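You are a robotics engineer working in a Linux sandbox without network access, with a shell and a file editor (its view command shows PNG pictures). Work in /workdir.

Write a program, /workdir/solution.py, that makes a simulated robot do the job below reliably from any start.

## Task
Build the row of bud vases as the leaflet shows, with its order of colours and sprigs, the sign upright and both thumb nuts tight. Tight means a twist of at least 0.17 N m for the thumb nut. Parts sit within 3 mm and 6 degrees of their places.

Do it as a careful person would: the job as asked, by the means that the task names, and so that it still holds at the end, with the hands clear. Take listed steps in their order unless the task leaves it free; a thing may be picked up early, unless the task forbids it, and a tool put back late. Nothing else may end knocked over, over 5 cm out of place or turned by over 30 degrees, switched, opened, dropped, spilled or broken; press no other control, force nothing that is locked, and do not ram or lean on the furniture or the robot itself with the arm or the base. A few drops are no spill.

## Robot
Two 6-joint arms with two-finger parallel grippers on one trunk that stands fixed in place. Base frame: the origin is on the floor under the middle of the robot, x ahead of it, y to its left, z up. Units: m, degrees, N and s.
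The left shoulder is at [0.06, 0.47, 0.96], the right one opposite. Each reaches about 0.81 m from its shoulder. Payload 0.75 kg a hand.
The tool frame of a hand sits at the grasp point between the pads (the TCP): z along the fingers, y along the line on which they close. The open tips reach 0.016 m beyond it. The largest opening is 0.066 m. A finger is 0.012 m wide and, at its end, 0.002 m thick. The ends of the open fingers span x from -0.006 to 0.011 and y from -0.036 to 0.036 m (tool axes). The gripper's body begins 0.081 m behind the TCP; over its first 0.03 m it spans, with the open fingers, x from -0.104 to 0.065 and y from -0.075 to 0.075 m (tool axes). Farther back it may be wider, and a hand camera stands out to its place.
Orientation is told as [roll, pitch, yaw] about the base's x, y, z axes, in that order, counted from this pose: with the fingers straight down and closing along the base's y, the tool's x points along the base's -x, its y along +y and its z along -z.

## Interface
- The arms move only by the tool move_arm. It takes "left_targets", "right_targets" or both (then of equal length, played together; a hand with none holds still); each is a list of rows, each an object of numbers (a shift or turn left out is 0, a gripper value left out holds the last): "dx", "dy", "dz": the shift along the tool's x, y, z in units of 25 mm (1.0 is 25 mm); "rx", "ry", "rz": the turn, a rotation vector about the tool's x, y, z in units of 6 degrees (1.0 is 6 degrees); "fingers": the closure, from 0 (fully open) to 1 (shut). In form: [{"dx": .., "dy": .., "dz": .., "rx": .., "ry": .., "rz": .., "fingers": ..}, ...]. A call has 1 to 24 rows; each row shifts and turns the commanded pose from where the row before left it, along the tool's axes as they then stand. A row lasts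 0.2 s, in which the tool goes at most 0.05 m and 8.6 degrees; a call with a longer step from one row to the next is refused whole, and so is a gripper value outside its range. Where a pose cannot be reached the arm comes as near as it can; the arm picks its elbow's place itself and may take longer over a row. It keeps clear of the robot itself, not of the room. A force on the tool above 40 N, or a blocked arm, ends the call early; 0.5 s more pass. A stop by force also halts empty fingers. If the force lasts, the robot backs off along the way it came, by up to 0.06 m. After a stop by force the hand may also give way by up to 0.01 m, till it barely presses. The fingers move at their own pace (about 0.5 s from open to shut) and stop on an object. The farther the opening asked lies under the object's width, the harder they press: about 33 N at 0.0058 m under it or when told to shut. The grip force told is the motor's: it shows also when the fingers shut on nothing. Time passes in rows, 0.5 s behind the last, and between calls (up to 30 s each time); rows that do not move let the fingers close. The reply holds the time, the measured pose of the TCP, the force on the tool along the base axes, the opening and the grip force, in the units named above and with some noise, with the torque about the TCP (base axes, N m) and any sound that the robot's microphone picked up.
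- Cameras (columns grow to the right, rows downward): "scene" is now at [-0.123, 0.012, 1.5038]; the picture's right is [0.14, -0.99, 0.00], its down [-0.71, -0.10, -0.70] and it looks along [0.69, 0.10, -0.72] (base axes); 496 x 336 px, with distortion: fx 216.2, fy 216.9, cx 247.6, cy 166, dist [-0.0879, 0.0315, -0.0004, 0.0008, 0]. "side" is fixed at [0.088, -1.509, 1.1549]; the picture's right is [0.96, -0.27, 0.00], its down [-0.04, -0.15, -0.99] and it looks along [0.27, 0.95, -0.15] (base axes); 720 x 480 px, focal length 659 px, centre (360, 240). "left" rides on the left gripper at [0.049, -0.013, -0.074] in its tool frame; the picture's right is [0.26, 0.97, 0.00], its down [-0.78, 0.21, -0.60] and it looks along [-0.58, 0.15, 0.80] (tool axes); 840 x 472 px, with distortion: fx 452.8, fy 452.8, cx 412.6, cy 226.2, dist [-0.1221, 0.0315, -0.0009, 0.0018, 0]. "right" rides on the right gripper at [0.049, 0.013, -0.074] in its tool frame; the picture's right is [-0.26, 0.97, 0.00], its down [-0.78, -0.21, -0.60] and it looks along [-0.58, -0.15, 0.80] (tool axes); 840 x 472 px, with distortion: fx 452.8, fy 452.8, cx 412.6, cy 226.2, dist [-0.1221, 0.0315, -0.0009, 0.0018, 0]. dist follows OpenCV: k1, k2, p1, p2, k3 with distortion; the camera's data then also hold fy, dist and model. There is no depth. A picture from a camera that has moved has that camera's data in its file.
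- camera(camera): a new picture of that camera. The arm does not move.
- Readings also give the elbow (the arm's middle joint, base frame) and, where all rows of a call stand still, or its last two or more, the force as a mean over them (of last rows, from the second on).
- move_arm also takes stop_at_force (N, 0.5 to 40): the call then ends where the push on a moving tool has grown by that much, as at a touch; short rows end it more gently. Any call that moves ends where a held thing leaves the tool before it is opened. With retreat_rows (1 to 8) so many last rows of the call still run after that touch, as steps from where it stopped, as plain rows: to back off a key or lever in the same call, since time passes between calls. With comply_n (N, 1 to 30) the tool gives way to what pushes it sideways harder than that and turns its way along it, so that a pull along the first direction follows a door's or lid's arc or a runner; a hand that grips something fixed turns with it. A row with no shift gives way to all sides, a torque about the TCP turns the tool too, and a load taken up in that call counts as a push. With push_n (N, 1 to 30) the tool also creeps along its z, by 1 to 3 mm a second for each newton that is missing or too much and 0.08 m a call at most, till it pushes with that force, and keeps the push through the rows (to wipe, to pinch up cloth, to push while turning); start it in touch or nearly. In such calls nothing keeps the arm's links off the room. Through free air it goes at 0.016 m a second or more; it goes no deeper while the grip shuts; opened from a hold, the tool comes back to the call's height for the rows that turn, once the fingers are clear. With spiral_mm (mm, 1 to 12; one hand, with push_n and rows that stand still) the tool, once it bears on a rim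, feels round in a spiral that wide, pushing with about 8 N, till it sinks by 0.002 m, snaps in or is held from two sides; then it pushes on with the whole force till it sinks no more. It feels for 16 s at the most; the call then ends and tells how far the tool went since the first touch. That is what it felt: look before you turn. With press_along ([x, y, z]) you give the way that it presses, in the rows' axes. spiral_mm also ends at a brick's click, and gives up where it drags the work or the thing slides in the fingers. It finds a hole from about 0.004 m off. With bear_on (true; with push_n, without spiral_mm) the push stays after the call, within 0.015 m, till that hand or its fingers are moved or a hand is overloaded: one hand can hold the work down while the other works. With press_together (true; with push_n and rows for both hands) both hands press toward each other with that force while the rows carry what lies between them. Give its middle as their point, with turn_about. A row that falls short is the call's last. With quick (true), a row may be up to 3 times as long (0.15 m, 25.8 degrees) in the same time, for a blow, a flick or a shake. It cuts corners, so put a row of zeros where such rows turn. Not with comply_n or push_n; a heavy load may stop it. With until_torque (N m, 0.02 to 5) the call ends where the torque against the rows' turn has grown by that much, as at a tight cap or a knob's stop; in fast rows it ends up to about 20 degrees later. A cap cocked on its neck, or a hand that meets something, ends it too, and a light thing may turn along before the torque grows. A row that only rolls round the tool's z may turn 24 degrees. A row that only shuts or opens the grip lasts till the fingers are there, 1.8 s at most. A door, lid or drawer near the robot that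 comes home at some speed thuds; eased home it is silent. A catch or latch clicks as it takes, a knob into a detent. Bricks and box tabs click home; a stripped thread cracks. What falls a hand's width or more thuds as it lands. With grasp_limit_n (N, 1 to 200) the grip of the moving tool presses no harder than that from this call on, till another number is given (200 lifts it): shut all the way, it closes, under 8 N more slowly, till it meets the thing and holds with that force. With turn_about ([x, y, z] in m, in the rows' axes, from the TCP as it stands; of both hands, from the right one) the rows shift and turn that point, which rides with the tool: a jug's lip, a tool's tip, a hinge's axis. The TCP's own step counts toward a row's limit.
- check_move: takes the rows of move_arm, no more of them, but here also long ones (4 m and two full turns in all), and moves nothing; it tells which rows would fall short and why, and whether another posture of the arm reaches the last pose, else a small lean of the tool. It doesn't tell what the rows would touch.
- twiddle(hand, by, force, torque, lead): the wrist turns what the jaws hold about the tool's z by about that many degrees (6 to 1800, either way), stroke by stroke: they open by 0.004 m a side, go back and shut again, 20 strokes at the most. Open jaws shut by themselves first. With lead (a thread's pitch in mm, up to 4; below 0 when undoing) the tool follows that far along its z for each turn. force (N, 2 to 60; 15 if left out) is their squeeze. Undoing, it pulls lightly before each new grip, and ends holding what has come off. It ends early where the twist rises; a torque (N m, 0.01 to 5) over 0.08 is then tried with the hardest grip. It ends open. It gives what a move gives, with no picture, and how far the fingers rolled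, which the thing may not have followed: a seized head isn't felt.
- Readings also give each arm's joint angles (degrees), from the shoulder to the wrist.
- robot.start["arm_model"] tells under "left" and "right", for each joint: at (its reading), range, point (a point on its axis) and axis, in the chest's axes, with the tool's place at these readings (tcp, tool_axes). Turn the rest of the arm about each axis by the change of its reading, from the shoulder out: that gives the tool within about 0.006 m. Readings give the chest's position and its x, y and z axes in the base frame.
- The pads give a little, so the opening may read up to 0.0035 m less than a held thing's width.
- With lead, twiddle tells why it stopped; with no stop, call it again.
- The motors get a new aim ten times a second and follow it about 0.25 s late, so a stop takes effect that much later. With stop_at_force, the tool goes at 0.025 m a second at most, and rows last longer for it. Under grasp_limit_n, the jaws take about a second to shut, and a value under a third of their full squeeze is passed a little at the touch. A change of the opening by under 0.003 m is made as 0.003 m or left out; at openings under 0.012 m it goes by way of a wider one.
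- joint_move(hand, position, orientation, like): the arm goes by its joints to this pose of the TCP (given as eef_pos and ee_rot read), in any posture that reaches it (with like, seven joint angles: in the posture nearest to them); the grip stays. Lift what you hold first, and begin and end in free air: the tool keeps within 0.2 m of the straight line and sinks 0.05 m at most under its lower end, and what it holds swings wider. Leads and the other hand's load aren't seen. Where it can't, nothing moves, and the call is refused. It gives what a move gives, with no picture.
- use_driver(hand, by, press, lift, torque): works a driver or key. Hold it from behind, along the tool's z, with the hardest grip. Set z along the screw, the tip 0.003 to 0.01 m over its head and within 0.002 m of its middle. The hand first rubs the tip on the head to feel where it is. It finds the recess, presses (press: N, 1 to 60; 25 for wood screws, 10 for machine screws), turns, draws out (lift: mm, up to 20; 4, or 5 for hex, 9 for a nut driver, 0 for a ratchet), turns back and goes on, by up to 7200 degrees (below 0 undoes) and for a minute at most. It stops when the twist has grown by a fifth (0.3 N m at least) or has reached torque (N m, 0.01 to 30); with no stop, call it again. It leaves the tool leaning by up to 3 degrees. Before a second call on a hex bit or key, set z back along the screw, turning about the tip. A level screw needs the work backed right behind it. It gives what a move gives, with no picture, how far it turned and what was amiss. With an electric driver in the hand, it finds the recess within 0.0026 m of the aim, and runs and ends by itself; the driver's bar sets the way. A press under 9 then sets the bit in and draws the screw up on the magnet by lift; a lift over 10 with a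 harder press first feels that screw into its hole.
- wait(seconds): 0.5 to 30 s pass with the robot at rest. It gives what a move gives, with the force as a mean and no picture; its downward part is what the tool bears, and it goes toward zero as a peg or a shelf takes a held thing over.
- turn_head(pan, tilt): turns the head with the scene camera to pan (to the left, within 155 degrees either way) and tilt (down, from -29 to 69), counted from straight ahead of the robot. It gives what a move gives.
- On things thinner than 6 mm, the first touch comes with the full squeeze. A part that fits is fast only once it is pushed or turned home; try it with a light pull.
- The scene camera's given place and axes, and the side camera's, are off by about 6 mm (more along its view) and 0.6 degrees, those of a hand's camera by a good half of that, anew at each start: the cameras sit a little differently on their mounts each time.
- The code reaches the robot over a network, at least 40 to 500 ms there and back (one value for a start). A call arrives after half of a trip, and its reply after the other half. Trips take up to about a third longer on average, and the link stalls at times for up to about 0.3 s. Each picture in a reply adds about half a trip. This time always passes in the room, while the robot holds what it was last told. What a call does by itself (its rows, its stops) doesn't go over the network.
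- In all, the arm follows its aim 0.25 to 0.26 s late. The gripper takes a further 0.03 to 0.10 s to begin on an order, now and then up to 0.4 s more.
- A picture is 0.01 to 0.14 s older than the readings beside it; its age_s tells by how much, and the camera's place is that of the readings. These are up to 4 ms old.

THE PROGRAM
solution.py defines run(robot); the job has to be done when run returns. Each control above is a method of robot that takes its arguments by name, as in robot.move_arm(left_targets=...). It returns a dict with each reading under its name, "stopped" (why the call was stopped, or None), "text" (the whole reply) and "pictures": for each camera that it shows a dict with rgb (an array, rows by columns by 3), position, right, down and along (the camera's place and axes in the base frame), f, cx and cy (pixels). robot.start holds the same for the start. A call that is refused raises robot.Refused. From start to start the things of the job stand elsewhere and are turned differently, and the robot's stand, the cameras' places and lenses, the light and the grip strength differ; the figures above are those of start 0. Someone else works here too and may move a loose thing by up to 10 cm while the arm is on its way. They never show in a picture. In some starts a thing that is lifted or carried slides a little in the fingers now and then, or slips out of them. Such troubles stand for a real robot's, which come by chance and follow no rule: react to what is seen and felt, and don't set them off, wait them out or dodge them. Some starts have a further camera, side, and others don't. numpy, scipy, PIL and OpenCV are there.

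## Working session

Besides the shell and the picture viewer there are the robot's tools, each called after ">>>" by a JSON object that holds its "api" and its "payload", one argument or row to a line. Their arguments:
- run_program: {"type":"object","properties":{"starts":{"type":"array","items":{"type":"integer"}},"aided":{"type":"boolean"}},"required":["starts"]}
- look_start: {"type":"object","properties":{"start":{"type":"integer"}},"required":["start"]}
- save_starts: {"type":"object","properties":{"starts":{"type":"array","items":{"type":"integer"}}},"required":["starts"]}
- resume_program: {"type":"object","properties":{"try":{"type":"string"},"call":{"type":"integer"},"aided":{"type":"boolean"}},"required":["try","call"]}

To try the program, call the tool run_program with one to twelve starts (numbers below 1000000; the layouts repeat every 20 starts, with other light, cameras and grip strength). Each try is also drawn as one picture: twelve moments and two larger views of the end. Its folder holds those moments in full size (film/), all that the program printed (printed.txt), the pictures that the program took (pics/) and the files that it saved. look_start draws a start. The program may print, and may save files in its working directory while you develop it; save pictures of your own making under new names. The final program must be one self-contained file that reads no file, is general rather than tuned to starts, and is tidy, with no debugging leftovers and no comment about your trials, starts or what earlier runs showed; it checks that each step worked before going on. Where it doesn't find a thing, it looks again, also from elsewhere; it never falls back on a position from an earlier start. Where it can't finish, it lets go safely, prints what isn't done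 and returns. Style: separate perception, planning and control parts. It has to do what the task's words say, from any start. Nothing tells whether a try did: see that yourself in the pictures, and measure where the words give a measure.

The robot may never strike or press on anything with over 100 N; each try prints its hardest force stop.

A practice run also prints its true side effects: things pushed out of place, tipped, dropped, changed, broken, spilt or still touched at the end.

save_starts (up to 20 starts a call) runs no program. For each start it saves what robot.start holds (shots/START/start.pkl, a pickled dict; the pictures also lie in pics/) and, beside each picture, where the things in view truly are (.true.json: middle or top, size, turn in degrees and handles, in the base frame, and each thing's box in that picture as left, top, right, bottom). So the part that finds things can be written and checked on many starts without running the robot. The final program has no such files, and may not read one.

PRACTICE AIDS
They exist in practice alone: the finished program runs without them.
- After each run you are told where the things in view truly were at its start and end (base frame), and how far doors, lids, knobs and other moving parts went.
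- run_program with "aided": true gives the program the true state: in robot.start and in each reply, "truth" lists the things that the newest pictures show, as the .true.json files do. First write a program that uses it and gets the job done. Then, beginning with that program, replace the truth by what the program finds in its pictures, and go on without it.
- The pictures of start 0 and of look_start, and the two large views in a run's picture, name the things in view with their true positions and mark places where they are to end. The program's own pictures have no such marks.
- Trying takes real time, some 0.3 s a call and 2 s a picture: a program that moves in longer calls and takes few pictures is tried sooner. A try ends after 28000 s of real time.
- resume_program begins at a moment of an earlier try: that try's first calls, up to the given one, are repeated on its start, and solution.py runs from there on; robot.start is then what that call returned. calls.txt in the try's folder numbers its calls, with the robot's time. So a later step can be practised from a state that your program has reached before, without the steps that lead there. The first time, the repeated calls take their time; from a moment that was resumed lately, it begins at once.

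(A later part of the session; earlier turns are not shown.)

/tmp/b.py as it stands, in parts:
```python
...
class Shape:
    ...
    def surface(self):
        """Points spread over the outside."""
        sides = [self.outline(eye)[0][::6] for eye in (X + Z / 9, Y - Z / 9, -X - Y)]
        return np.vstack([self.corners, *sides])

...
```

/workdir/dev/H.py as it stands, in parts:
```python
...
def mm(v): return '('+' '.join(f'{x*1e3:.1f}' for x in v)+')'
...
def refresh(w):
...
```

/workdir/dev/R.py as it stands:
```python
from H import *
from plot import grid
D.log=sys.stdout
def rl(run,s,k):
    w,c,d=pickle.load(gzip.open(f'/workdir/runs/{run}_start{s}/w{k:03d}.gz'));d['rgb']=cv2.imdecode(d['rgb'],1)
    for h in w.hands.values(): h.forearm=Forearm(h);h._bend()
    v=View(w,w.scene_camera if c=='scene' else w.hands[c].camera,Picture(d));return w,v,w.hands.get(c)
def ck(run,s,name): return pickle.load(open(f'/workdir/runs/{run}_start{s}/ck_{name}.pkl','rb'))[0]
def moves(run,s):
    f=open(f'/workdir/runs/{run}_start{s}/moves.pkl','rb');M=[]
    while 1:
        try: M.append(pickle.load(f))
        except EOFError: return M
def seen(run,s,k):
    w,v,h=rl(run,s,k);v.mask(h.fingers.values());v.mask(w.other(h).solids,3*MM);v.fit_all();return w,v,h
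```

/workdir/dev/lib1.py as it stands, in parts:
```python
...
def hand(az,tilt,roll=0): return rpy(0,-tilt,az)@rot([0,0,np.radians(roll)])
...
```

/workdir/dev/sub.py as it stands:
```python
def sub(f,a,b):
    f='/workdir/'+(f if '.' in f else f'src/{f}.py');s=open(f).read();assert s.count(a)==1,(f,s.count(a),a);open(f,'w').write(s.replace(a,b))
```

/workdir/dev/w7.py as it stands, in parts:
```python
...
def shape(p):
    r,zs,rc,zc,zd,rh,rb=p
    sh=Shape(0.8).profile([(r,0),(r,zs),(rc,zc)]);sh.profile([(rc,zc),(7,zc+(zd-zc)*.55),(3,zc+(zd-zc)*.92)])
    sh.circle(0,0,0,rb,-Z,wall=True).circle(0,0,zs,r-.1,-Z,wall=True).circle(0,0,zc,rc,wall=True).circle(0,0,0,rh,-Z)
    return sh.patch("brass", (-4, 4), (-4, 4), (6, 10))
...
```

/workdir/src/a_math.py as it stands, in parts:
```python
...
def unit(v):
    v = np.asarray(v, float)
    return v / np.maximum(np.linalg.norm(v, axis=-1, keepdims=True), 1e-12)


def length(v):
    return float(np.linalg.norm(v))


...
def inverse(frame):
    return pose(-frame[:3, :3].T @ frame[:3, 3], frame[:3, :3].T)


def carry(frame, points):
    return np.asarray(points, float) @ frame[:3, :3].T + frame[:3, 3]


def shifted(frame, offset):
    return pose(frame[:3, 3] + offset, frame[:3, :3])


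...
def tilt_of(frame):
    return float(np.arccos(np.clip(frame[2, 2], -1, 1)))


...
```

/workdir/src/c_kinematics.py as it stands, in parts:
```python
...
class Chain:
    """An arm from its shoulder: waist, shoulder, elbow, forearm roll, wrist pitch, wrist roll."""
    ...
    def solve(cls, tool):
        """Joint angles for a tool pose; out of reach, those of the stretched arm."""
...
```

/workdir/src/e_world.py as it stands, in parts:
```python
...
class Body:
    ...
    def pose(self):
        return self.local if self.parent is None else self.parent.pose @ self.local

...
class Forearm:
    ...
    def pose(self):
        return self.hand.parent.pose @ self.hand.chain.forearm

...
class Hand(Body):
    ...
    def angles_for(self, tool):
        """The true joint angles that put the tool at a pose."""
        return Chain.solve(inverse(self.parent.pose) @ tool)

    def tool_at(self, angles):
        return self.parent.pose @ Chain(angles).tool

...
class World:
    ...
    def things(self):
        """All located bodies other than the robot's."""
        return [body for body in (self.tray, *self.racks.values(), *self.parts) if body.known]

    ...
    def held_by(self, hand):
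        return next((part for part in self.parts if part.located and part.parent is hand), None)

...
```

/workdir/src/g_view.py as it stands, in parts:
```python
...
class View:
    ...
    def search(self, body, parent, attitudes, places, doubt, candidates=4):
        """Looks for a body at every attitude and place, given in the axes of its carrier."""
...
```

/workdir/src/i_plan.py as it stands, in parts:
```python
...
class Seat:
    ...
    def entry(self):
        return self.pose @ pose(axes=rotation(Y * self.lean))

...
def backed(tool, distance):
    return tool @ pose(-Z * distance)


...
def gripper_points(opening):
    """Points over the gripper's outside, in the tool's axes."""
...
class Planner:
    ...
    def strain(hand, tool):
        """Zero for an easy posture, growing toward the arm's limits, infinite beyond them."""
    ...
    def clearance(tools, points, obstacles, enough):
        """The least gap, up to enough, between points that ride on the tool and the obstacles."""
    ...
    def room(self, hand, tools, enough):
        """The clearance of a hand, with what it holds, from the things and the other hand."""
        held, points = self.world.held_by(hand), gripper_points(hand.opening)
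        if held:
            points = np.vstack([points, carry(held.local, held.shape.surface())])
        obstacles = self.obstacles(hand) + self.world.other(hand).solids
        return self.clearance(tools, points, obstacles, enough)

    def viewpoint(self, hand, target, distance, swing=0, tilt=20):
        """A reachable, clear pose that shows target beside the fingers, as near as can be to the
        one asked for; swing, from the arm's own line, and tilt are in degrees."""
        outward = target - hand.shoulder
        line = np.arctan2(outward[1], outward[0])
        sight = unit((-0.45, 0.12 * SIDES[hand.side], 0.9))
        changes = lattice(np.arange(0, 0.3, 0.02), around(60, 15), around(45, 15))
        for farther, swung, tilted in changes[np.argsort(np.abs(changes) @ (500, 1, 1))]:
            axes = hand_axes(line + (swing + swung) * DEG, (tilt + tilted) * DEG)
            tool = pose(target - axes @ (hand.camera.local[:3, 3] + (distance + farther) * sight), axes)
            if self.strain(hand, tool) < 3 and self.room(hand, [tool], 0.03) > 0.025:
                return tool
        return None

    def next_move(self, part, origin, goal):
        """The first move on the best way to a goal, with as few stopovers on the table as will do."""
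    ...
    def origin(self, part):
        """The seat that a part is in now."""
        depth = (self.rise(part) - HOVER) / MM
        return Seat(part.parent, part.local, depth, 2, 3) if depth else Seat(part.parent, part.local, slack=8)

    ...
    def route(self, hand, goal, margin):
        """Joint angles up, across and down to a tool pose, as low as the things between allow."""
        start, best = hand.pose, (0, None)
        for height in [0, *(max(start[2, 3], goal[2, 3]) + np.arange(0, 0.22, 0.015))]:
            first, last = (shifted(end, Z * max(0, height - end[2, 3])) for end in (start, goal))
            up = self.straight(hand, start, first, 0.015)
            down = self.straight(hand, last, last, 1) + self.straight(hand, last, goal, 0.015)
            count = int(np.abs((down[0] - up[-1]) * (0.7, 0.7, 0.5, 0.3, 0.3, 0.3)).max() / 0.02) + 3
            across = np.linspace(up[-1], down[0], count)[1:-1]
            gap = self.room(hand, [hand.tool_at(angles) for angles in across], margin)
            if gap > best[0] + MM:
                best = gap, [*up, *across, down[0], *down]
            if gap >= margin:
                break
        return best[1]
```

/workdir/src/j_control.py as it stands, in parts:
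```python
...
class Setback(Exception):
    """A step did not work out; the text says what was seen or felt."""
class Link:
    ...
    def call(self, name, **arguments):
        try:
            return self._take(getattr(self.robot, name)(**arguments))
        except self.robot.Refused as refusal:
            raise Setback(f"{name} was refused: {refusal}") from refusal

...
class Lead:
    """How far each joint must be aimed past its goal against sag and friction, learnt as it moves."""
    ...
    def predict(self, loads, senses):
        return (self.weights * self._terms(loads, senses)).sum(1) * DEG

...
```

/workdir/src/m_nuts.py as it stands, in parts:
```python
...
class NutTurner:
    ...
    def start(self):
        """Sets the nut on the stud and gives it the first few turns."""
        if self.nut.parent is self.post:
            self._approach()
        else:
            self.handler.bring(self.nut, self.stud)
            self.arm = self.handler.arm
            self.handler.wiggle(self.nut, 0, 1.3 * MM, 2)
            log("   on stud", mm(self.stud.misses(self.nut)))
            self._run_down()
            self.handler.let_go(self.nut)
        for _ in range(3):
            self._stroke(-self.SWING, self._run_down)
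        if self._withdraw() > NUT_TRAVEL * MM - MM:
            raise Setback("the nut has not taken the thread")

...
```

```bash
cd /workdir/dev && cat > g5.py <<'E'
from sub import sub
sub('i_plan','''        """The clearance of a hand, with what it holds, from the things and the other hand."""
        held, points = self.world.held_by(hand), gripper_points(hand.opening)
        if held:
            points = np.vstack([points, carry(held.local, held.shape.surface())])
        obstacles = self.obstacles(hand) + self.world.other(hand).solids
        return self.clearance(tools, points, obstacles, enough)
''','''        """The clearance of a hand, with what it holds, from the things."""
        held, points = self.world.held_by(hand), gripper_points(hand.opening)
        if held:
            points = np.vstack([points, carry(held.local, held.shape.surface())])
        return self.clearance(tools, points, self.obstacles(hand), enough)

    def elbow_room(self, hand, tools, enough):
        """The clearance of a hand and its forearm from the other arm."""
        other, forearm = self.world.other(hand).solids, hand.forearm
        enough = self.clearance(tools, gripper_points(hand.opening), other, enough)
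        return self.clearance(map(forearm.pose_for, tools), forearm.shape.surface(), other, enough)
''')
sub('i_plan','''        outward = target - hand.shoulder
        line =''','''        outward, other = target - hand.shoulder, self.world.other(hand)
        line =''')
sub('i_plan','''            if self.strain(hand, tool) < 3 and self.room(hand, [tool], 0.03) > 0.025:
                return tool
''','''            sight_line = np.linspace(hand.camera.local[:3, 3], carry(inverse(tool), target), 30)
            if (self.strain(hand, tool) < 3 and self.room(hand, [tool], 0.03) > 0.025
                    and self.elbow_room(hand, [tool], 0.05) > 0.045
                    and self.clearance([tool], sight_line, (other, other.forearm), MM) > 0):
                return tool
''')
sub('i_plan','''        start, best = hand.pose, (0, None)
''','''        start, best = hand.pose, (0, None)
        shortfall = margin - self.elbow_room(hand, [start], margin)
''')
sub('i_plan','''            gap = self.room(hand, [hand.tool_at(angles) for angles in across], margin)
            if gap > best[0] + MM:
                best = gap, [*up, *across, down[0], *down]
            if gap >= margin:
''','''            path = [*up, *across, down[0], *down]
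            gap = min(self.room(hand, list(map(hand.tool_at, across)), margin),
                      self.elbow_room(hand, list(map(hand.tool_at, path)), margin) + shortfall)
            if gap > best[0] + MM:
                best = gap, path
            if gap > margin - MM:
''')
sub('m_nuts','self.arm = self.handler.arm','self.arm = self.scout.use(self.nut.parent)')
E
python3 g5.py
cat > y5.py <<'E'
from R import *
def sethand(w,h,tool,op):
    h.chain=Chain(h.angles_for(tool));h.opening=op
    for sg,f in h.fingers.items(): f.local=pose(Y*sg*op/2)
def rest(h): return pose(h.shoulder+(0.26,0.04*SIDES[h.side],0.06),FINGERS_DOWN)
if __name__=='__main__':
 for s in sys.argv[1:]:
  for n,expr in ((13,'w.sign'),(7,'w.sprigs[0]'),(6,'w.sprigs[1]'),(5,'w.sprigs[2]'),(4,'w.sprigs[3]'),(3,'w.sprigs[4]'),(2,'w.sprigs[5]')):
    try: j=ck('034',s,f's{n}')
    except FileNotFoundError: continue
    w=j.world;refresh(w);P=Planner(w);part=eval(expr);seat=j.seats[part];m=P.next_move(part,P.origin(part),seat);h=m.hand;o=w.other(h)
    tool=m.seat.entry@m.turn@m.tool;mouth=m.seat.pose[:3,3]+Z*(m.seat.depth+.01);sethand(w,o,rest(o),.066)
    txt=f'{s} {expr[2:]} tilt {180-tilt_of(tool)/DEG:.0f} head {np.arctan2(tool[1,2],tool[0,2])/DEG:.0f}:'
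    way=[shifted(tool,Z*(m.seat.depth+HOVER)),tool,backed(tool,APPROACH)]
    for T in way[::2]:
        sethand(w,h,T,.01);t=time.time();v=P.viewpoint(o,mouth,.24,0,25)
        if v is None: txt+=' NONE';continue
        path=P.route(o,v,.03);sethand(w,o,v,.066);g=[]
        for U in way: sethand(w,h,U,.01);g.append(P.elbow_room(o,[v],.1))
        e=o.camera.position-mouth
        txt+=f' | d {length(e):.2f} el {np.arcsin(unit(e)[2])/DEG:.0f} az {np.arctan2(e[1],e[0])/DEG:.0f} path {path and len(path)} gap {min(g)/MM:.0f} {time.time()-t:.1f}s'
    print(txt)
E
python3 y5.py 157 160 162 153
```

```text
157 sign tilt 4 head 1: | d 0.26 el 23 az -148 path 62 gap 39 0.1s | d 0.34 el 38 az -134 path 27 gap 52 0.1s
157 sprigs[0] tilt 68 head 34: | d 0.30 el 38 az 149 path 37 gap 50 0.1s | d 0.26 el 38 az 134 path 14 gap 43 0.0s
157 sprigs[1] tilt 50 head 24: | d 0.28 el 23 az 140 path 42 gap 52 0.1s | d 0.26 el 23 az 140 path 7 gap 35 0.0s
157 sprigs[2] tilt 50 head -22: | d 0.32 el 23 az 118 path 39 gap 33 0.2s | d 0.30 el 38 az 90 path 28 gap 34 0.2s
160 sign tilt 4 head 0: | d 0.26 el 23 az -149 path 62 gap 39 0.1s | d 0.34 el 38 az -135 path 26 gap 54 0.1s
160 sprigs[0] tilt 68 head 35: | d 0.30 el 38 az 151 path 35 gap 50 0.0s | d 0.26 el 38 az 136 path 14 gap 44 0.0s
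160 sprigs[1] tilt 50 head 80: | d 0.24 el 23 az 142 path 39 gap 57 0.0s | d 0.24 el 38 az 143 path 14 gap 36 0.0s
160 sprigs[2] tilt 50 head -22: | d 0.30 el 23 az 120 path 39 gap 28 0.2s | d 0.28 el 8 az 120 path 25 gap 48 0.4s
162 sign tilt 4 head -0: | d 0.26 el 23 az -149 path 61 gap 38 0.1s | d 0.34 el 38 az -135 path 26 gap 52 0.1s
162 sprigs[0] tilt 68 head 34: | d 0.28 el 23 az 150 path 36 gap 49 0.1s | d 0.30 el 38 az 151 path 14 gap 44 0.0s
162 sprigs[1] tilt 50 head 22: | d 0.32 el 38 az 143 path 40 gap 46 0.1s | d 0.28 el 23 az 141 path 13 gap 42 0.1s
162 sprigs[2] tilt 50 head -18: | d 0.30 el 23 az 120 path 36 gap 23 0.1s | d 0.32 el 38 az 106 path 19 gap 42 0.2s
162 sprigs[3] tilt 68 head 18: | d 0.30 el 23 az 145 path 39 gap 46 0.1s | d 0.26 el 23 az 130 path 24 gap 37 0.1s
162 sprigs[4] tilt 62 head -3: | d 0.26 el 8 az 122 path 37 gap 35 0.1s | d 0.26 el 38 az 94 path 39 gap 41 0.2s
162 sprigs[5] tilt 62 head 122: | d 0.24 el 38 az 133 path 46 gap 81 0.1s | d 0.24 el 38 az 133 path 5 gap 81 0.0s
153 sign tilt 4 head 1: | d 0.26 el 23 az -149 path 62 gap 41 0.1s | d 0.34 el 38 az -135 path 26 gap 54 0.1s
153 sprigs[0] tilt 68 head 34: | d 0.28 el 38 az 136 path 28 gap 48 0.1s | d 0.24 el 23 az 135 path 14 gap 34 0.0s
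153 sprigs[1] tilt 50 head 24: | d 0.30 el 23 az 141 path 40 gap 54 0.1s | d 0.28 el 23 az 141 path 7 gap 38 0.0s
153 sprigs[2] tilt 50 head -17: | d 0.30 el 23 az 120 path 39 gap 20 0.2s | d 0.30 el 8 az 119 path 25 gap 50 0.2s
153 sprigs[3] tilt 68 head 18: | d 0.28 el 23 az 130 path 28 gap 46 0.1s | d 0.24 el 38 az 101 path 22 gap 30 0.1s
153 sprigs[4] tilt 57 head 2: | d 0.32 el 23 az 138 path 42 gap 34 0.1s | d 0.30 el 38 az 109 path 21 gap 43 0.1s
153 sprigs[5] tilt 62 head 123: | d 0.24 el 38 az 133 path 47 gap 75 0.1s | d 0.24 el 38 az 133 path 5 gap 75 0.0s
```

```bash
cd /workdir/dev && cat > g6.py <<'E'
from sub import sub
sub('j_control','''        stopped = self.link.call("move_arm", **{f"{self.side}_targets": rows}, **options)["stopped"]
        if stopped:''','''        reply = self.link.call("move_arm", **{f"{self.side}_targets": rows}, **options)
        stopped = reply["stopped"]
        if not stopped and "out of reach" in reply["text"]:
            stopped = f"the {self.side} arm fell short"
        if stopped:''')
sub('j_control','''0.025:
            raise Setback(f"the {self.side} hand did not''','''0.025:
            self.aim_known = False
            raise Setback(f"the {self.side} hand did not''')
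E
python3 g6.py
cat ../runs/0[23]*/text.txt | grep -c "out of reach"; grep -l "out of reach" ../runs/0[23]*/text.txt
for s in 153 159; do grep -B5 -A4 "holds the left" ../runs/034_start$s/log.txt | cut -c1-150; done;  grep -B12 -A10 "SETBACK" ../runs/034_start152/log.txt | cut -c1-190
```

```text
32
../runs/024_start11/text.txt
../runs/024_start12/text.txt
../runs/024_start15/text.txt
../runs/031_start133/text.txt
../runs/032_start127/text.txt
../runs/034_start157/text.txt
../runs/034_start160/text.txt
../runs/034_start161/text.txt
  v137 #551 r 
   gap (0.6 0.2)
== s8 call 551 t 1284.6
  v138 #557 l 
  v139 #560 l 
SETBACK tighten the left nut something holds the left hand up 563
== x563 call 563 t 1313.6
  v140 #567 l 
  v141 #570 l 
   stroke (3.2 0.3) (1.5 0.7 20.1) 0.023 rail (12.4 -0.3 88.8)(0.0 0.2 -0.2)
  v145 #599 r 
   gap (0.6 0.9)
== s8 call 599 t 1304.1
  v146 #604 l 
  v147 #607 l 
SETBACK tighten the left nut something holds the left hand up 610
== x610 call 610 t 1329.8
  v148 #615 l 
  v149 #618 l 
   stroke (3.8 0.5) (1.9 1.1 19.4) 0.0228 rail (12.5 1.1 88.7)(-0.0 0.2 0.0)
   at (12.9 0.7)
   at (6.8 0.8)
   at (2.0 0.4)
  v93 #345 l 
   hold 0.0372 (2.1 -0.1 0.8)(0.1 0.4 -0.6) rail:183,76,44 base:41,84,50
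   in (0.8 1.3)
  v94 #348 l 
   released (-0.4 -1.2 0.4)(0.0 0.1 -0.0) rail:214,79,59
== s11 call 348 t 701.4
nut right tilt 0 (-1.7 -1.0 9.5) (408.9 -245.2 749.6) via table
  v95 #353 r nut:121,17,43
LOST [('nut', Evidence(samples=121, edges=0.16642977802633363, colour=0.427168271284829))]
SETBACK start the left nut not seen where expected: nut 353
== x353 call 353 t 729.1
  v96 #355 r 
  v97 #360 l 
  v98 #365 r 
  v99 #367 r 
  v100 #370 r 
  v101 #372 r 
examined nut (448.7 -231.2 749.6)(0.0 0.0 0.1) [(88, 0.8, 0.89, 0.83), (99, 0.8, 0.68, 0.77), (99, 0.82, 0.71, 0.77)]
nut right tilt 40 (0.0 0.0 12.0) (448.7 -231.2 749.6) via table
  v102 #375 r 
```

```bash
cd /workdir/dev && for a in "153 558 563" "159 605 610"; do set -- $a; awk -v a=$2 -v b=$3 '$1>=a&&$1<=b' ../runs/034_start$1/text.txt | grep -oE '^[0-9]+ [a-z_]+|left_(eef_pos|force|joint angles): [^|]*' | paste -s | sed -E 's/\t([0-9]+ )/\n\1/g'; done; python3 - <<'E'
from R import *
for s,a,b in ((153,556,563),(159,603,610)):
    w=ck('034',s,'s8').world;h=w.hands['left']
    for m in moves('034',s):
        if a<=m['call']<=b: print(m['call'],m['side'],len(m['path']),mm(h.tool_at(m['q'])[:3,3]-h.tool_at(m['path'][-1])[:3,3]),(m['q']-m['path'][-1])/DEG,(m['c']-m['q'])/DEG,m['senses'])
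E
grep -h "out of reach" ../runs/024_start1[125]/text.txt ../runs/031_start133/text.txt | grep -oE "row [0-9]+: [^)]*" | head -5; grep -A30 "examined nut" ../runs/034_start152/log.txt | grep -v "^  v" | cut -c1-120
```

```text
558 move_arm	left_eef_pos: [0.4743, 0.1963, 0.872] 	left_force: [0.7, -0.5, 3.3] 	left_joint angles: [34.1, 31.8, 0.0, 80.1, -1.9, 65.4, 5.1] 
559 move_arm	left_eef_pos: [0.4738, 0.1962, 0.8697] 	left_force: [1.7, -0.1, 1.7] 	left_joint angles: [34.2, 32.0, 0.0, 80.2, -1.8, 65.2, 164.1] 
560 camera
561 move_arm	left_eef_pos: [0.4722, 0.197, 0.8711] 	left_force: [11.3, -6.6, -2.7] 	left_joint angles: [34.2, 31.5, 0.0, 80.9, -1.9, 64.8, 165.1] 
562 move_arm	left_eef_pos: [0.4711, 0.1972, 0.8695] 	left_force: [0.3, 0.8, 1.2] 	left_joint angles: [34.2, 31.5, 0.0, 81.2, -1.8, 64.7, 165.0] 
563 move_arm	left_eef_pos: [0.4708, 0.1955, 0.8705] 	left_force: [-9.3, 6.9, 0.0] 	left_joint angles: [34.4, 31.7, 0.0, 80.6, -1.9, 65.3, 165.0] 
605 move_arm	left_eef_pos: [0.475, 0.2025, 0.8693] 	left_force: [2.0, -1.4, 4.4] 	left_joint angles: [33.0, 34.3, 0.0, 76.3, -0.4, 71.0, -2.6] 
606 move_arm	left_eef_pos: [0.4731, 0.2032, 0.8669] 	left_force: [-1.0, 1.4, 1.7] 	left_joint angles: [33.0, 34.4, 0.0, 76.6, -0.3, 71.1, 164.2] 
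607 camera
608 move_arm	left_eef_pos: [0.4728, 0.203, 0.8696] 	left_force: [12.4, -8.3, -1.9] 	left_joint angles: [33.0, 33.8, 0.0, 77.1, -0.2, 70.6, 164.3] 
609 move_arm	left_eef_pos: [0.4724, 0.2033, 0.8695] 	left_force: [12.8, -8.3, -1.8] 	left_joint angles: [33.0, 33.7, 0.0, 77.2, -0.2, 70.6, 164.3] 
610 move_arm	left_eef_pos: [0.4718, 0.2038, 0.8704] 	left_force: [12.8, -7.3, -2.1] 	left_joint angles: [33.0, 33.5, 0.0, 77.4, -0.2, 70.6, 164.3] 
556 left 32 (4.1 6.2 2.6) [ 0.68 -0.29 -0.03  0.48  0.08 -0.16] [-0.91 -0.22 -0.79 -0.47 -0.17 -0.07] [-1.  1. -1.  1. -1. -1.]
558 left 6 (4.1 4.7 2.3) [ 0.63 -0.13 -0.26  0.25  0.22 -0.26] [-1.06 -0.33  0.23 -0.54 -0.38  0.25] [-1.  1.  1. -1. -1.  0.]
561 left 1 (3.9 4.6 1.5) [ 0.6  -0.14 -0.07  0.27 -0.04 -0.05] [-1.09 -1.77  0.05 -0.65 -0.1  -0.18] [-1. -1.  1. -1. -1. -1.]
562 left 1 (2.8 4.8 -0.0) [ 0.56 -0.07  0.13  0.22 -0.09 -0.07] [-1.14 -0.37 -0.07 -0.66  0.07  0.43] [-1.  1.  1. -1.  1.  1.]
563 left 1 (2.5 3.1 1.0) [ 0.36  0.1  -0.38  0.27  0.44 -0.08] [-1.05 -0.51 -0.35 -0.7  -0.42  0.44] [-1.  1. -1. -1.  1.  1.]
603 left 33 (5.3 4.6 -2.4) [ 0.69  0.66 -0.67  0.22  0.2   0.17] [-1.02 -1.2  -0.28 -0.38 -0.18 -0.42] [-1.  1. -1. -1. -1. -1.]
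605 left 5 (3.7 3.4 -0.9) [ 0.44  0.49 -0.69  0.33  0.49 -0.15] [-0.97 -1.2   0.86 -0.57 -0.51 -0.17] [-1.  1.  1. -1. -1. -1.]
608 left 1 (3.4 2.8 -0.9) [ 0.43  0.53 -0.76  0.16  0.53  0.24] [-1.01 -2.9   1.07 -0.43 -0.68 -0.55] [-1. -1.  1. -1. -1. -1.]
609 left 1 (3.0 3.1 -1.0) [ 0.42  0.51 -0.69  0.19  0.59  0.23] [-1.07 -2.93  1.08 -0.46 -0.76 -0.59] [-1. -1.  1. -1. -1. -1.]
610 left 1 (2.4 3.6 -0.1) [ 0.44  0.23 -0.38  0.17  0.46  0.26] [-1.17 -2.75  0.9  -0.46 -0.76 -0.7 ] [-1. -1.  1. -1. -1. -1.]
row 6: joint 2 at its end (1 is at the shoulder
row 1: joint 2 at its end (1 is at the shoulder
row 6: joint 2 at its end (1 is at the shoulder
row 10: the arm would meet the other arm; short by 0.015 m and 0.0 degrees
row 7: joint 2 at its end (1 is at the shoulder
examined nut (448.7 -231.2 749.6)(0.0 0.0 0.1) [(88, 0.8, 0.89, 0.83), (99, 0.8, 0.68, 0.77), (99, 0.82, 0.71, 0.77)]
nut right tilt 40 (0.0 0.0 12.0) (448.7 -231.2 749.6) via table
   hold 0.0227 (0.0 0.3 0.6)(0.1 0.3 0.8) nut:109,79,68 tray:0,0,50
   hold 0.0227 (-0.1 0.2 0.7)(-0.0 0.5 0.6) nut:109,76,75 tray:0,0,50
   hold 0.0227 (-0.1 0.2 0.6)(0.1 0.4 0.8) nut:109,84,69 tray:13,85,50
   at (4.1 1.5)
   hold 0.0227 (-0.1 0.2 0.7)(0.2 0.2 0.9) nut:113,81,69 tray:9,87,50
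   in (-1.4 1.9)
   released (-0.9 -2.5 -0.2)(0.1 0.0 0.0) nut:124,73,76
nut left tilt 0 (1.9 0.5 9.5) (323.0 1.9 743.7) 
   hold 0.0222 (0.4 -0.0 1.7)(0.1 -0.2 -0.0) nut:113,77,64 post:0,0,50
   hold 0.0222 (0.3 -0.0 2.0)(0.2 -0.3 -0.0) nut:113,76,63 post:0,0,50
   hold 0.0222 (0.1 -0.0 2.2)(0.3 -0.2 -0.0) nut:115,82,48 post:4,19,50
   hold 0.0222 (0.1 0.0 1.8)(0.3 -0.2 -0.0) nut:20,85,50 post:45,74,25
   at (4.3 0.5)
   hold 0.0222 (0.3 -0.1 1.9)(0.4 0.4 -0.0) nut:114,79,52 post:8,62,50
   in (0.5 2.1)
```

```bash
cd /workdir/dev; cat > y6.py <<'E'
from R import *
import re
run,s,side,a,b=sys.argv[1],sys.argv[2],sys.argv[3],int(sys.argv[4]),int(sys.argv[5])
T={int(l.split()[0]):l for l in open(f'/workdir/runs/{run}_start{s}/text.txt')};M={m['call']:m for m in moves(run,s) if m['side']==side}
for c in range(a,b):
    l=T[c]
    if ' joint_move ' in l[:20]: print(c,'JM',end='; ')
    if f'({side} hand)' in l: print(c,'STOP',end='; ')
    if c in M:
        m=M[c];f=np.array(eval(re.search(side+r'_force: ([^|]*)',l)[1]));p=Chain(m['q']).tool[:3,3];tq=np.cross(p,f)[2]
        print(c,f"{(m['c'][0]-m['q'][0])/DEG+tq/43/DEG:.1f}",end='; ')
print()
E
python3 y6.py 034 153 left 330 580;python3 y6.py 034 159 left 380 620
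```

```text
332 1.4; 335 -0.1; 358 -0.2; 360 -0.7; 362 -0.5; 365 -0.1; 368 -0.3; 373 0.5; 374 0.2; 375 -0.3; 376 -0.4; 378 -0.7; 384 -0.5; 385 -0.6; 386 -0.1; 387 0.3; 395 -0.4; 403 -0.3; 411 -0.4; 414 -0.1; 429 -0.3; 476 -0.6; 477 JM; 552 JM; 556 -0.9; 558 -1.1; 561 -0.7; 562 -0.6; 563 -0.6; 564 -0.5; 566 -0.8; 568 -0.9; 571 -0.8; 572 -0.9; 573 -0.5; 574 -0.8; 575 -0.4; 576 -1.1; 
399 0.6; 401 -0.2; 403 0.0; 406 0.3; 409 0.2; 414 -0.2; 415 -0.1; 416 0.1; 418 -0.4; 424 0.2; 425 -0.3; 426 0.4; 427 0.2; 435 -0.0; 436 0.4; 444 -0.8; 445 -0.8; 446 -0.2; 447 -0.3; 448 0.5; 449 -0.0; 457 0.5; 460 0.0; 476 0.3; 517 -0.5; 518 JM; 603 -0.3; 605 -1.0; 608 -1.2; 609 -1.1; 610 -0.6; 611 -0.9; 614 -0.5; 616 -0.5; 619 -0.5; 
```

```bash
cd /workdir/dev && for a in "153 476 553" "159 517 601"; do set -- $a; awk -v a=$2 -v b=$3 '$1>=a&&$1<=b' ../runs/034_start$1/text.txt | python3 -c "
import sys,re
last=None
for l in sys.stdin:
    m=re.search(r'left_eef_pos: ([^|]*)\| left_ee_rot: ([^|]*)',l)
    if not m: continue
    p=eval(m[1])
    if last is None or max(abs(a-b) for a,b in zip(p,last))>.0006 or 'stopped' in l or 'joint_move' in l[:20]: print(l.split()[:2],m[1],m[2],'STOP'*('stopped' in l));last=p
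"; done
```

```text
['476', 'move_arm'] [0.3324, 0.5136, 1.025]  [1.8, -2.9, 4.2]  
['477', 'joint_move'] [0.3323, 0.5136, 1.0249]  [1.8, -2.9, 4.2]  
['480', 'move_arm'] [0.3321, 0.5137, 1.0241]  [1.8, -2.8, 4.3]  
['486', 'move_arm'] [0.3318, 0.5139, 1.0234]  [1.8, -2.7, 4.3]  
['488', 'move_arm'] [0.3315, 0.5141, 1.0226]  [1.8, -2.6, 4.3]  
['502', 'move_arm'] [0.3315, 0.5144, 1.0219]  [1.7, -2.5, 4.4]  
['545', 'move_arm'] [0.3315, 0.5145, 1.0218]  [1.7, -2.4, 4.4]  STOP
['552', 'joint_move'] [0.3315, 0.5145, 1.0218]  [1.7, -2.4, 4.4]  
['517', 'move_arm'] [0.3248, 0.5142, 1.02]  [0.2, 1.4, -2.2]  
['518', 'joint_move'] [0.3247, 0.5143, 1.0198]  [0.2, 1.5, -2.2]  
['521', 'move_arm'] [0.3242, 0.5144, 1.0191]  [0.2, 1.6, -2.1]  
['526', 'move_arm'] [0.3238, 0.5145, 1.0184]  [0.2, 1.7, -2.1]  
['528', 'move_arm'] [0.3231, 0.5147, 1.0175]  [0.1, 1.9, -2.0]  
['532', 'move_arm'] [0.323, 0.5148, 1.0167]  [0.1, 2.0, -1.9]  
```

```bash
cd /workdir/dev; cat > y7.py <<'E'
from R import *
import re
out={};L=Lead()
for d in sorted(glob.glob('/workdir/runs/03[034]_start*')):
    run,s=d.split('/')[-1].split('_start')
    T={int(l.split()[0]):l for l in open(d+'/text.txt')};MM_=moves(run,s)
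    for side in SIDES:
        M=[m for m in MM_ if m['side']==side]
        for a,b in zip(M,M[1:]):
            oth=[m['call'] for m in MM_ if a['call']<m['call']<b['call']]
            if not oth or b['push'] is not None or a['push'] is not None: continue
            jm=[c for c in range(a['call']+1,b['call']) if c in T and ' joint_move ' in T[c][:20]]
            if any(c>oth[-1] for c in jm) or any(f'({side} hand)' in T.get(c,'') for c in range(a['call'],b['call']+1)): continue
            stop=any('stopped' in T.get(c,'') for c in range(a['call']+1,b['call']))
            if len(b['path'])<15: continue
            A0,Q,A1=(Chain(x).tool for x in (a['c'],a['q'],b['c']))
            lead=L.predict(b['loads'],b['senses'])
            r0=b['c']-b['q']-lead;r1=Chain.solve(Q@inverse(A0)@A1)-b['q']-lead
            out.setdefault((bool(jm),stop),[]).append(np.r_[r0,r1]/DEG)
for k,v in out.items(): v=np.array(v);print('jm,stop',k,len(v),'\n mean',v.mean(0),'\n rms ',np.sqrt((v**2).mean(0)))
E
python3 y7.py
```

```text
jm,stop (True, False) 37 
 mean [-0.04 -0.11 -0.05  0.01 -0.1   0.07  0.17  0.79 -0.09 -0.61 -0.    0.35] 
 rms  [0.16 0.2  0.24 0.13 0.2  0.16 0.24 0.82 0.38 0.64 0.25 0.4 ]
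jm,stop (False, False) 905 
 mean [ 0.05 -0.03  0.1   0.23  0.01 -0.21  0.    0.7   0.18  0.11 -0.01 -0.24] 
 rms  [1.54 1.01 1.72 3.81 1.43 4.44 0.39 1.3  1.79 4.02 1.35 4.47]
jm,stop (True, True) 61 
 mean [-0.03 -0.07 -0.12 -0.    0.11  0.05  0.04  0.56  0.1   0.02  0.02 -0.06] 
 rms  [0.22 0.26 0.35 0.28 0.29 0.27 0.21 0.65 0.33 0.44 0.25 0.34]
jm,stop (False, True) 7 
 mean [-0.58  0.07  0.41 -0.24 -0.3   0.04 -1.82  0.68 -0.57  1.74  0.9  -1.45] 
 rms  [0.63 0.55 0.65 0.27 0.35 0.27 1.85 0.7  0.7  1.76 0.95 1.53]
```

```bash
cd /workdir/dev; cat > y8.py <<'E'
from R import *
L=Lead()
for s,a,b in ((153,300,660),(159,340,700)):
    T={int(l.split()[0]):l for l in open(f'/workdir/runs/034_start{s}/text.txt')}
    print([(c,'JM' if 'joint_move' in T[c][:20] else T[c].split('stopped')[1][:28]) for c in range(a,b) if 'joint_move' in T[c][:20] or 'stopped' in T[c]])
    for m in moves('034',s):
        if m['side']=='left' and a<m['call']<b and len(m['path'])>12 and m['push'] is None:
            print(m['call'],(m['c']-m['q']-L.predict(m['loads'],m['senses']))/DEG,m['senses'][0],(m['q'][:3]/DEG).round(),m['trim'][0])
E
python3 y8.py
```

```text
[(447, ' in row 19 (right hand): the'), (477, 'JM'), (545, ' in row 5 (right hand): the '), (552, 'JM'), (604, ' in row 7 (left hand): the t'), (612, ' in row 4 (left hand): the t'), (619, 'JM')]
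306 [-0.28 -0.04 -0.65  0.2  -0.19 -0.49] 1.0 [-21.  57.  56.] [0.02 0.   0.26 0.  ]
319 [ 0.06 -0.23  0.14 -0.61  0.09  0.46] -1.0 [-31.  33.  87.] [0.02 0.   0.26 0.  ]
335 [-0.2   0.08 -0.13  0.14  0.08 -0.09] 1.0 [  9. -17. 115.] [0.04 0.   0.26 0.  ]
358 [ 0.17 -0.05 -0.14 -0.2   0.2   0.09] -1.0 [-60.  47.  65.] [-0.03  0.    0.25  0.  ]
368 [-0.28  0.03 -0.21  0.19  0.15 -0.24] 1.0 [-33.  30.  78.] [0.03 0.   0.25 0.  ]
414 [ 0.1  -0.09  0.04 -0.04 -0.04 -0.03] 1.0 [  8. -17. 115.] [-0.01  0.    0.25  0.  ]
429 [ 0.22 -0.4   0.54 -0.17 -0.05  0.16] -1.0 [-58.  41.  46.] [0.02 0.   0.25 0.  ]
476 [-0.63  0.25  0.4  -0.21 -0.25  0.21] 1.0 [  9. -17. 115.] [0.06 0.   0.25 0.  ]
556 [-0.63  0.16  0.16 -0.6  -0.03  0.21] -1.0 [-33.  29.  76.] [0.   0.   0.24 0.  ]
566 [-0.69 -0.19  0.78 -0.45 -0.33  0.6 ] -1.0 [-33.  29.  75.] [-0.5   0.    0.27  0.  ]
621 [ 0.04  0.24 -0.16 -0.2   0.29 -0.08] 1.0 [  8. -17. 115.] [-0.82  0.    0.27  0.  ]
644 [ 0.04 -0.07  0.04 -0.27  0.01  0.19] -1.0 [-42. -10. 118.] [-0.59  0.    0.28  0.  ]
657 [ 0.05  0.01  0.06 -0.18  0.05  0.3 ] 1.0 [-32.  -2. 114.] [-0.44  0.    0.27  0.  ]
[(492, ' in row 20 (right hand): the'), (498, ' in row 20 (right hand): the'), (518, 'JM'), (655, ' in row 6 (left hand): the t'), (664, ' in row 7 (left hand): the t'), (671, 'JM')]
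342 [-0.01 -0.01  0.1  -0.24  0.14  0.33] 1.0 [-20.  59.  52.] [0.05 0.   0.33 0.  ]
356 [ 0.08 -0.1  -0.46  0.04  0.34 -0.32] -1.0 [-29.  33.  86.] [0.08 0.   0.33 0.  ]
370 [-0.45 -0.04  0.24 -0.1  -0.23 -0.58] 1.0 [  9. -17. 115.] [0.06 0.   0.32 0.  ]
399 [ 0.16  0.29 -0.79 -0.17  0.6   0.09] -1.0 [-60.  48.  63.] [-0.1   0.    0.32  0.  ]
409 [ 0.19 -0.12  0.35 -0.02 -0.08  0.21] 1.0 [-33.  33.  74.] [0.02 0.   0.31 0.  ]
460 [ 0.31 -0.24  0.48 -0.07 -0.33  0.25] 1.0 [  8. -16. 115.] [-0.05  0.    0.32  0.  ]
476 [-0.04 -0.32  0.42  0.1  -0.12 -0.3 ] -1.0 [-58.  43.  44.] [0.06 0.   0.32 0.  ]
517 [-0.35 -1.25  1.36 -0.38 -0.07 -0.17] 1.0 [  9. -15. 114.] [0.06 0.   0.32 0.  ]
603 [-0.74 -0.8   0.67 -0.26 -0.07 -0.14] -1.0 [-33.  32.  71.] [0.01 0.   0.32 0.  ]
614 [-0.74 -0.99  1.04 -0.49 -0.26 -0.06] -1.0 [-33.  31.  72.] [-0.46  0.    0.34  0.  ]
673 [ 0.1  -0.    0.04 -0.14 -0.23 -0.11] 1.0 [  8. -17. 116.] [-0.72  0.    0.34  0.  ]
697 [-0.24 -0.03  0.11  0.14 -0.31 -0.08] -1.0 [-31.  -4. 115.] [-0.44  0.    0.35  0.  ]
```

```bash
cd /workdir/dev; for a in "153 445 449" "159 490 499"; do set -- $a; awk -v a=$2 -v b=$3 '$1>=a&&$1<=b' ../runs/034_start$1/text.txt | grep -oE '^[0-9]+ [a-z_]+|left_(eef_pos|force|ee_rot): [^|]*|right_joint angles: [^|]*' | paste -s | sed -E 's/\t([0-9]+ )/\n\1/g'; done
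```

```text
445 move_arm	left_eef_pos: [0.3853, -0.0767, 0.9802] 	left_ee_rot: [-0.9, -27.5, -53.3] 	left_force: [-2.5, 3.4, -1.0] 	right_joint angles: [38.4, 36.7, 0.0, 71.6, -1.8, 70.6, -163.9] 
446 move_arm	left_eef_pos: [0.3854, -0.0767, 0.9801] 	left_ee_rot: [-0.9, -27.5, -53.3] 	left_force: [-2.3, 4.0, 0.1] 	right_joint angles: [38.4, 36.7, 0.0, 71.5, -1.8, 70.9, -163.9] 
447 move_arm	left_eef_pos: [0.3956, -0.0701, 0.9798] 	left_ee_rot: [-0.4, -27.5, -52.5] 	left_force: [-0.7, 2.3, -0.5] 	right_joint angles: [38.6, 36.7, 0.0, 71.5, -1.8, 70.7, -82.9] 
448 move_arm	left_eef_pos: [0.3955, -0.0702, 0.9798] 	left_ee_rot: [-0.4, -27.5, -52.5] 	left_force: [0.0, 2.9, -1.5] 	right_joint angles: [38.6, 36.7, 0.0, 71.4, -1.8, 70.8, -82.9] 
449 move_arm	left_eef_pos: [0.3955, -0.0703, 0.9798] 	left_ee_rot: [-0.4, -27.5, -52.5] 	left_force: [-0.7, 1.3, -1.6] 	right_joint angles: [38.6, 36.7, 0.0, 71.5, -1.8, 70.4, -164.4] 
490 move_arm	left_eef_pos: [0.3927, -0.0632, 0.9732] 	left_ee_rot: [1.0, -24.2, -59.6] 	left_force: [3.8, -5.4, 0.1] 	right_joint angles: [36.8, 36.2, 0.0, 71.8, 2.6, 71.4, -164.9] 
491 move_arm	left_eef_pos: [0.3927, -0.0632, 0.9734] 	left_ee_rot: [1.0, -24.2, -59.6] 	left_force: [2.6, -4.3, -0.3] 	right_joint angles: [36.8, 36.2, 0.0, 71.7, 2.5, 71.7, -164.9] 
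492 move_arm	left_eef_pos: [0.3973, -0.0602, 0.9744] 	left_ee_rot: [1.2, -24.3, -59.3] 	left_force: [-0.3, 2.3, -1.6] 	right_joint angles: [37.0, 36.2, 0.0, 71.7, 2.7, 71.1, -79.3] 
493 move_arm	left_eef_pos: [0.3972, -0.0603, 0.9744] 	left_ee_rot: [1.2, -24.3, -59.3] 	left_force: [-1.8, 3.8, -1.8] 	right_joint angles: [37.0, 36.2, 0.0, 71.7, 2.8, 71.2, -79.7] 
494 move_arm	left_eef_pos: [0.3971, -0.0604, 0.9744] 	left_ee_rot: [1.2, -24.3, -59.3] 	left_force: [-1.2, 3.6, -0.5] 	right_joint angles: [36.9, 36.2, 0.0, 71.7, 2.8, 71.1, -164.4] 
495 camera
496 move_arm	left_eef_pos: [0.3969, -0.0605, 0.9745] 	left_ee_rot: [1.2, -24.3, -59.3] 	left_force: [-0.6, 2.7, -1.4] 	right_joint angles: [36.6, 36.2, 0.0, 71.7, 2.7, 71.4, -165.5] 
497 move_arm	left_eef_pos: [0.3968, -0.0607, 0.9745] 	left_ee_rot: [1.2, -24.3, -59.3] 	left_force: [-1.1, 2.8, 0.2] 	right_joint angles: [36.6, 36.2, 0.0, 71.7, 2.8, 71.6, -166.2] 
498 move_arm	left_eef_pos: [0.3982, -0.0593, 0.9744] 	left_ee_rot: [1.4, -24.2, -59.2] 	left_force: [-3.5, 6.5, -2.2] 	right_joint angles: [36.9, 36.2, 0.0, 71.7, 2.8, 71.3, -75.6] 
499 move_arm	left_eef_pos: [0.3982, -0.0594, 0.9745] 	left_ee_rot: [1.4, -24.2, -59.2] 	left_force: [-2.8, 6.3, -2.2] 	right_joint angles: [36.9, 36.2, 0.0, 71.7, 2.9, 71.5, -75.7] 
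```

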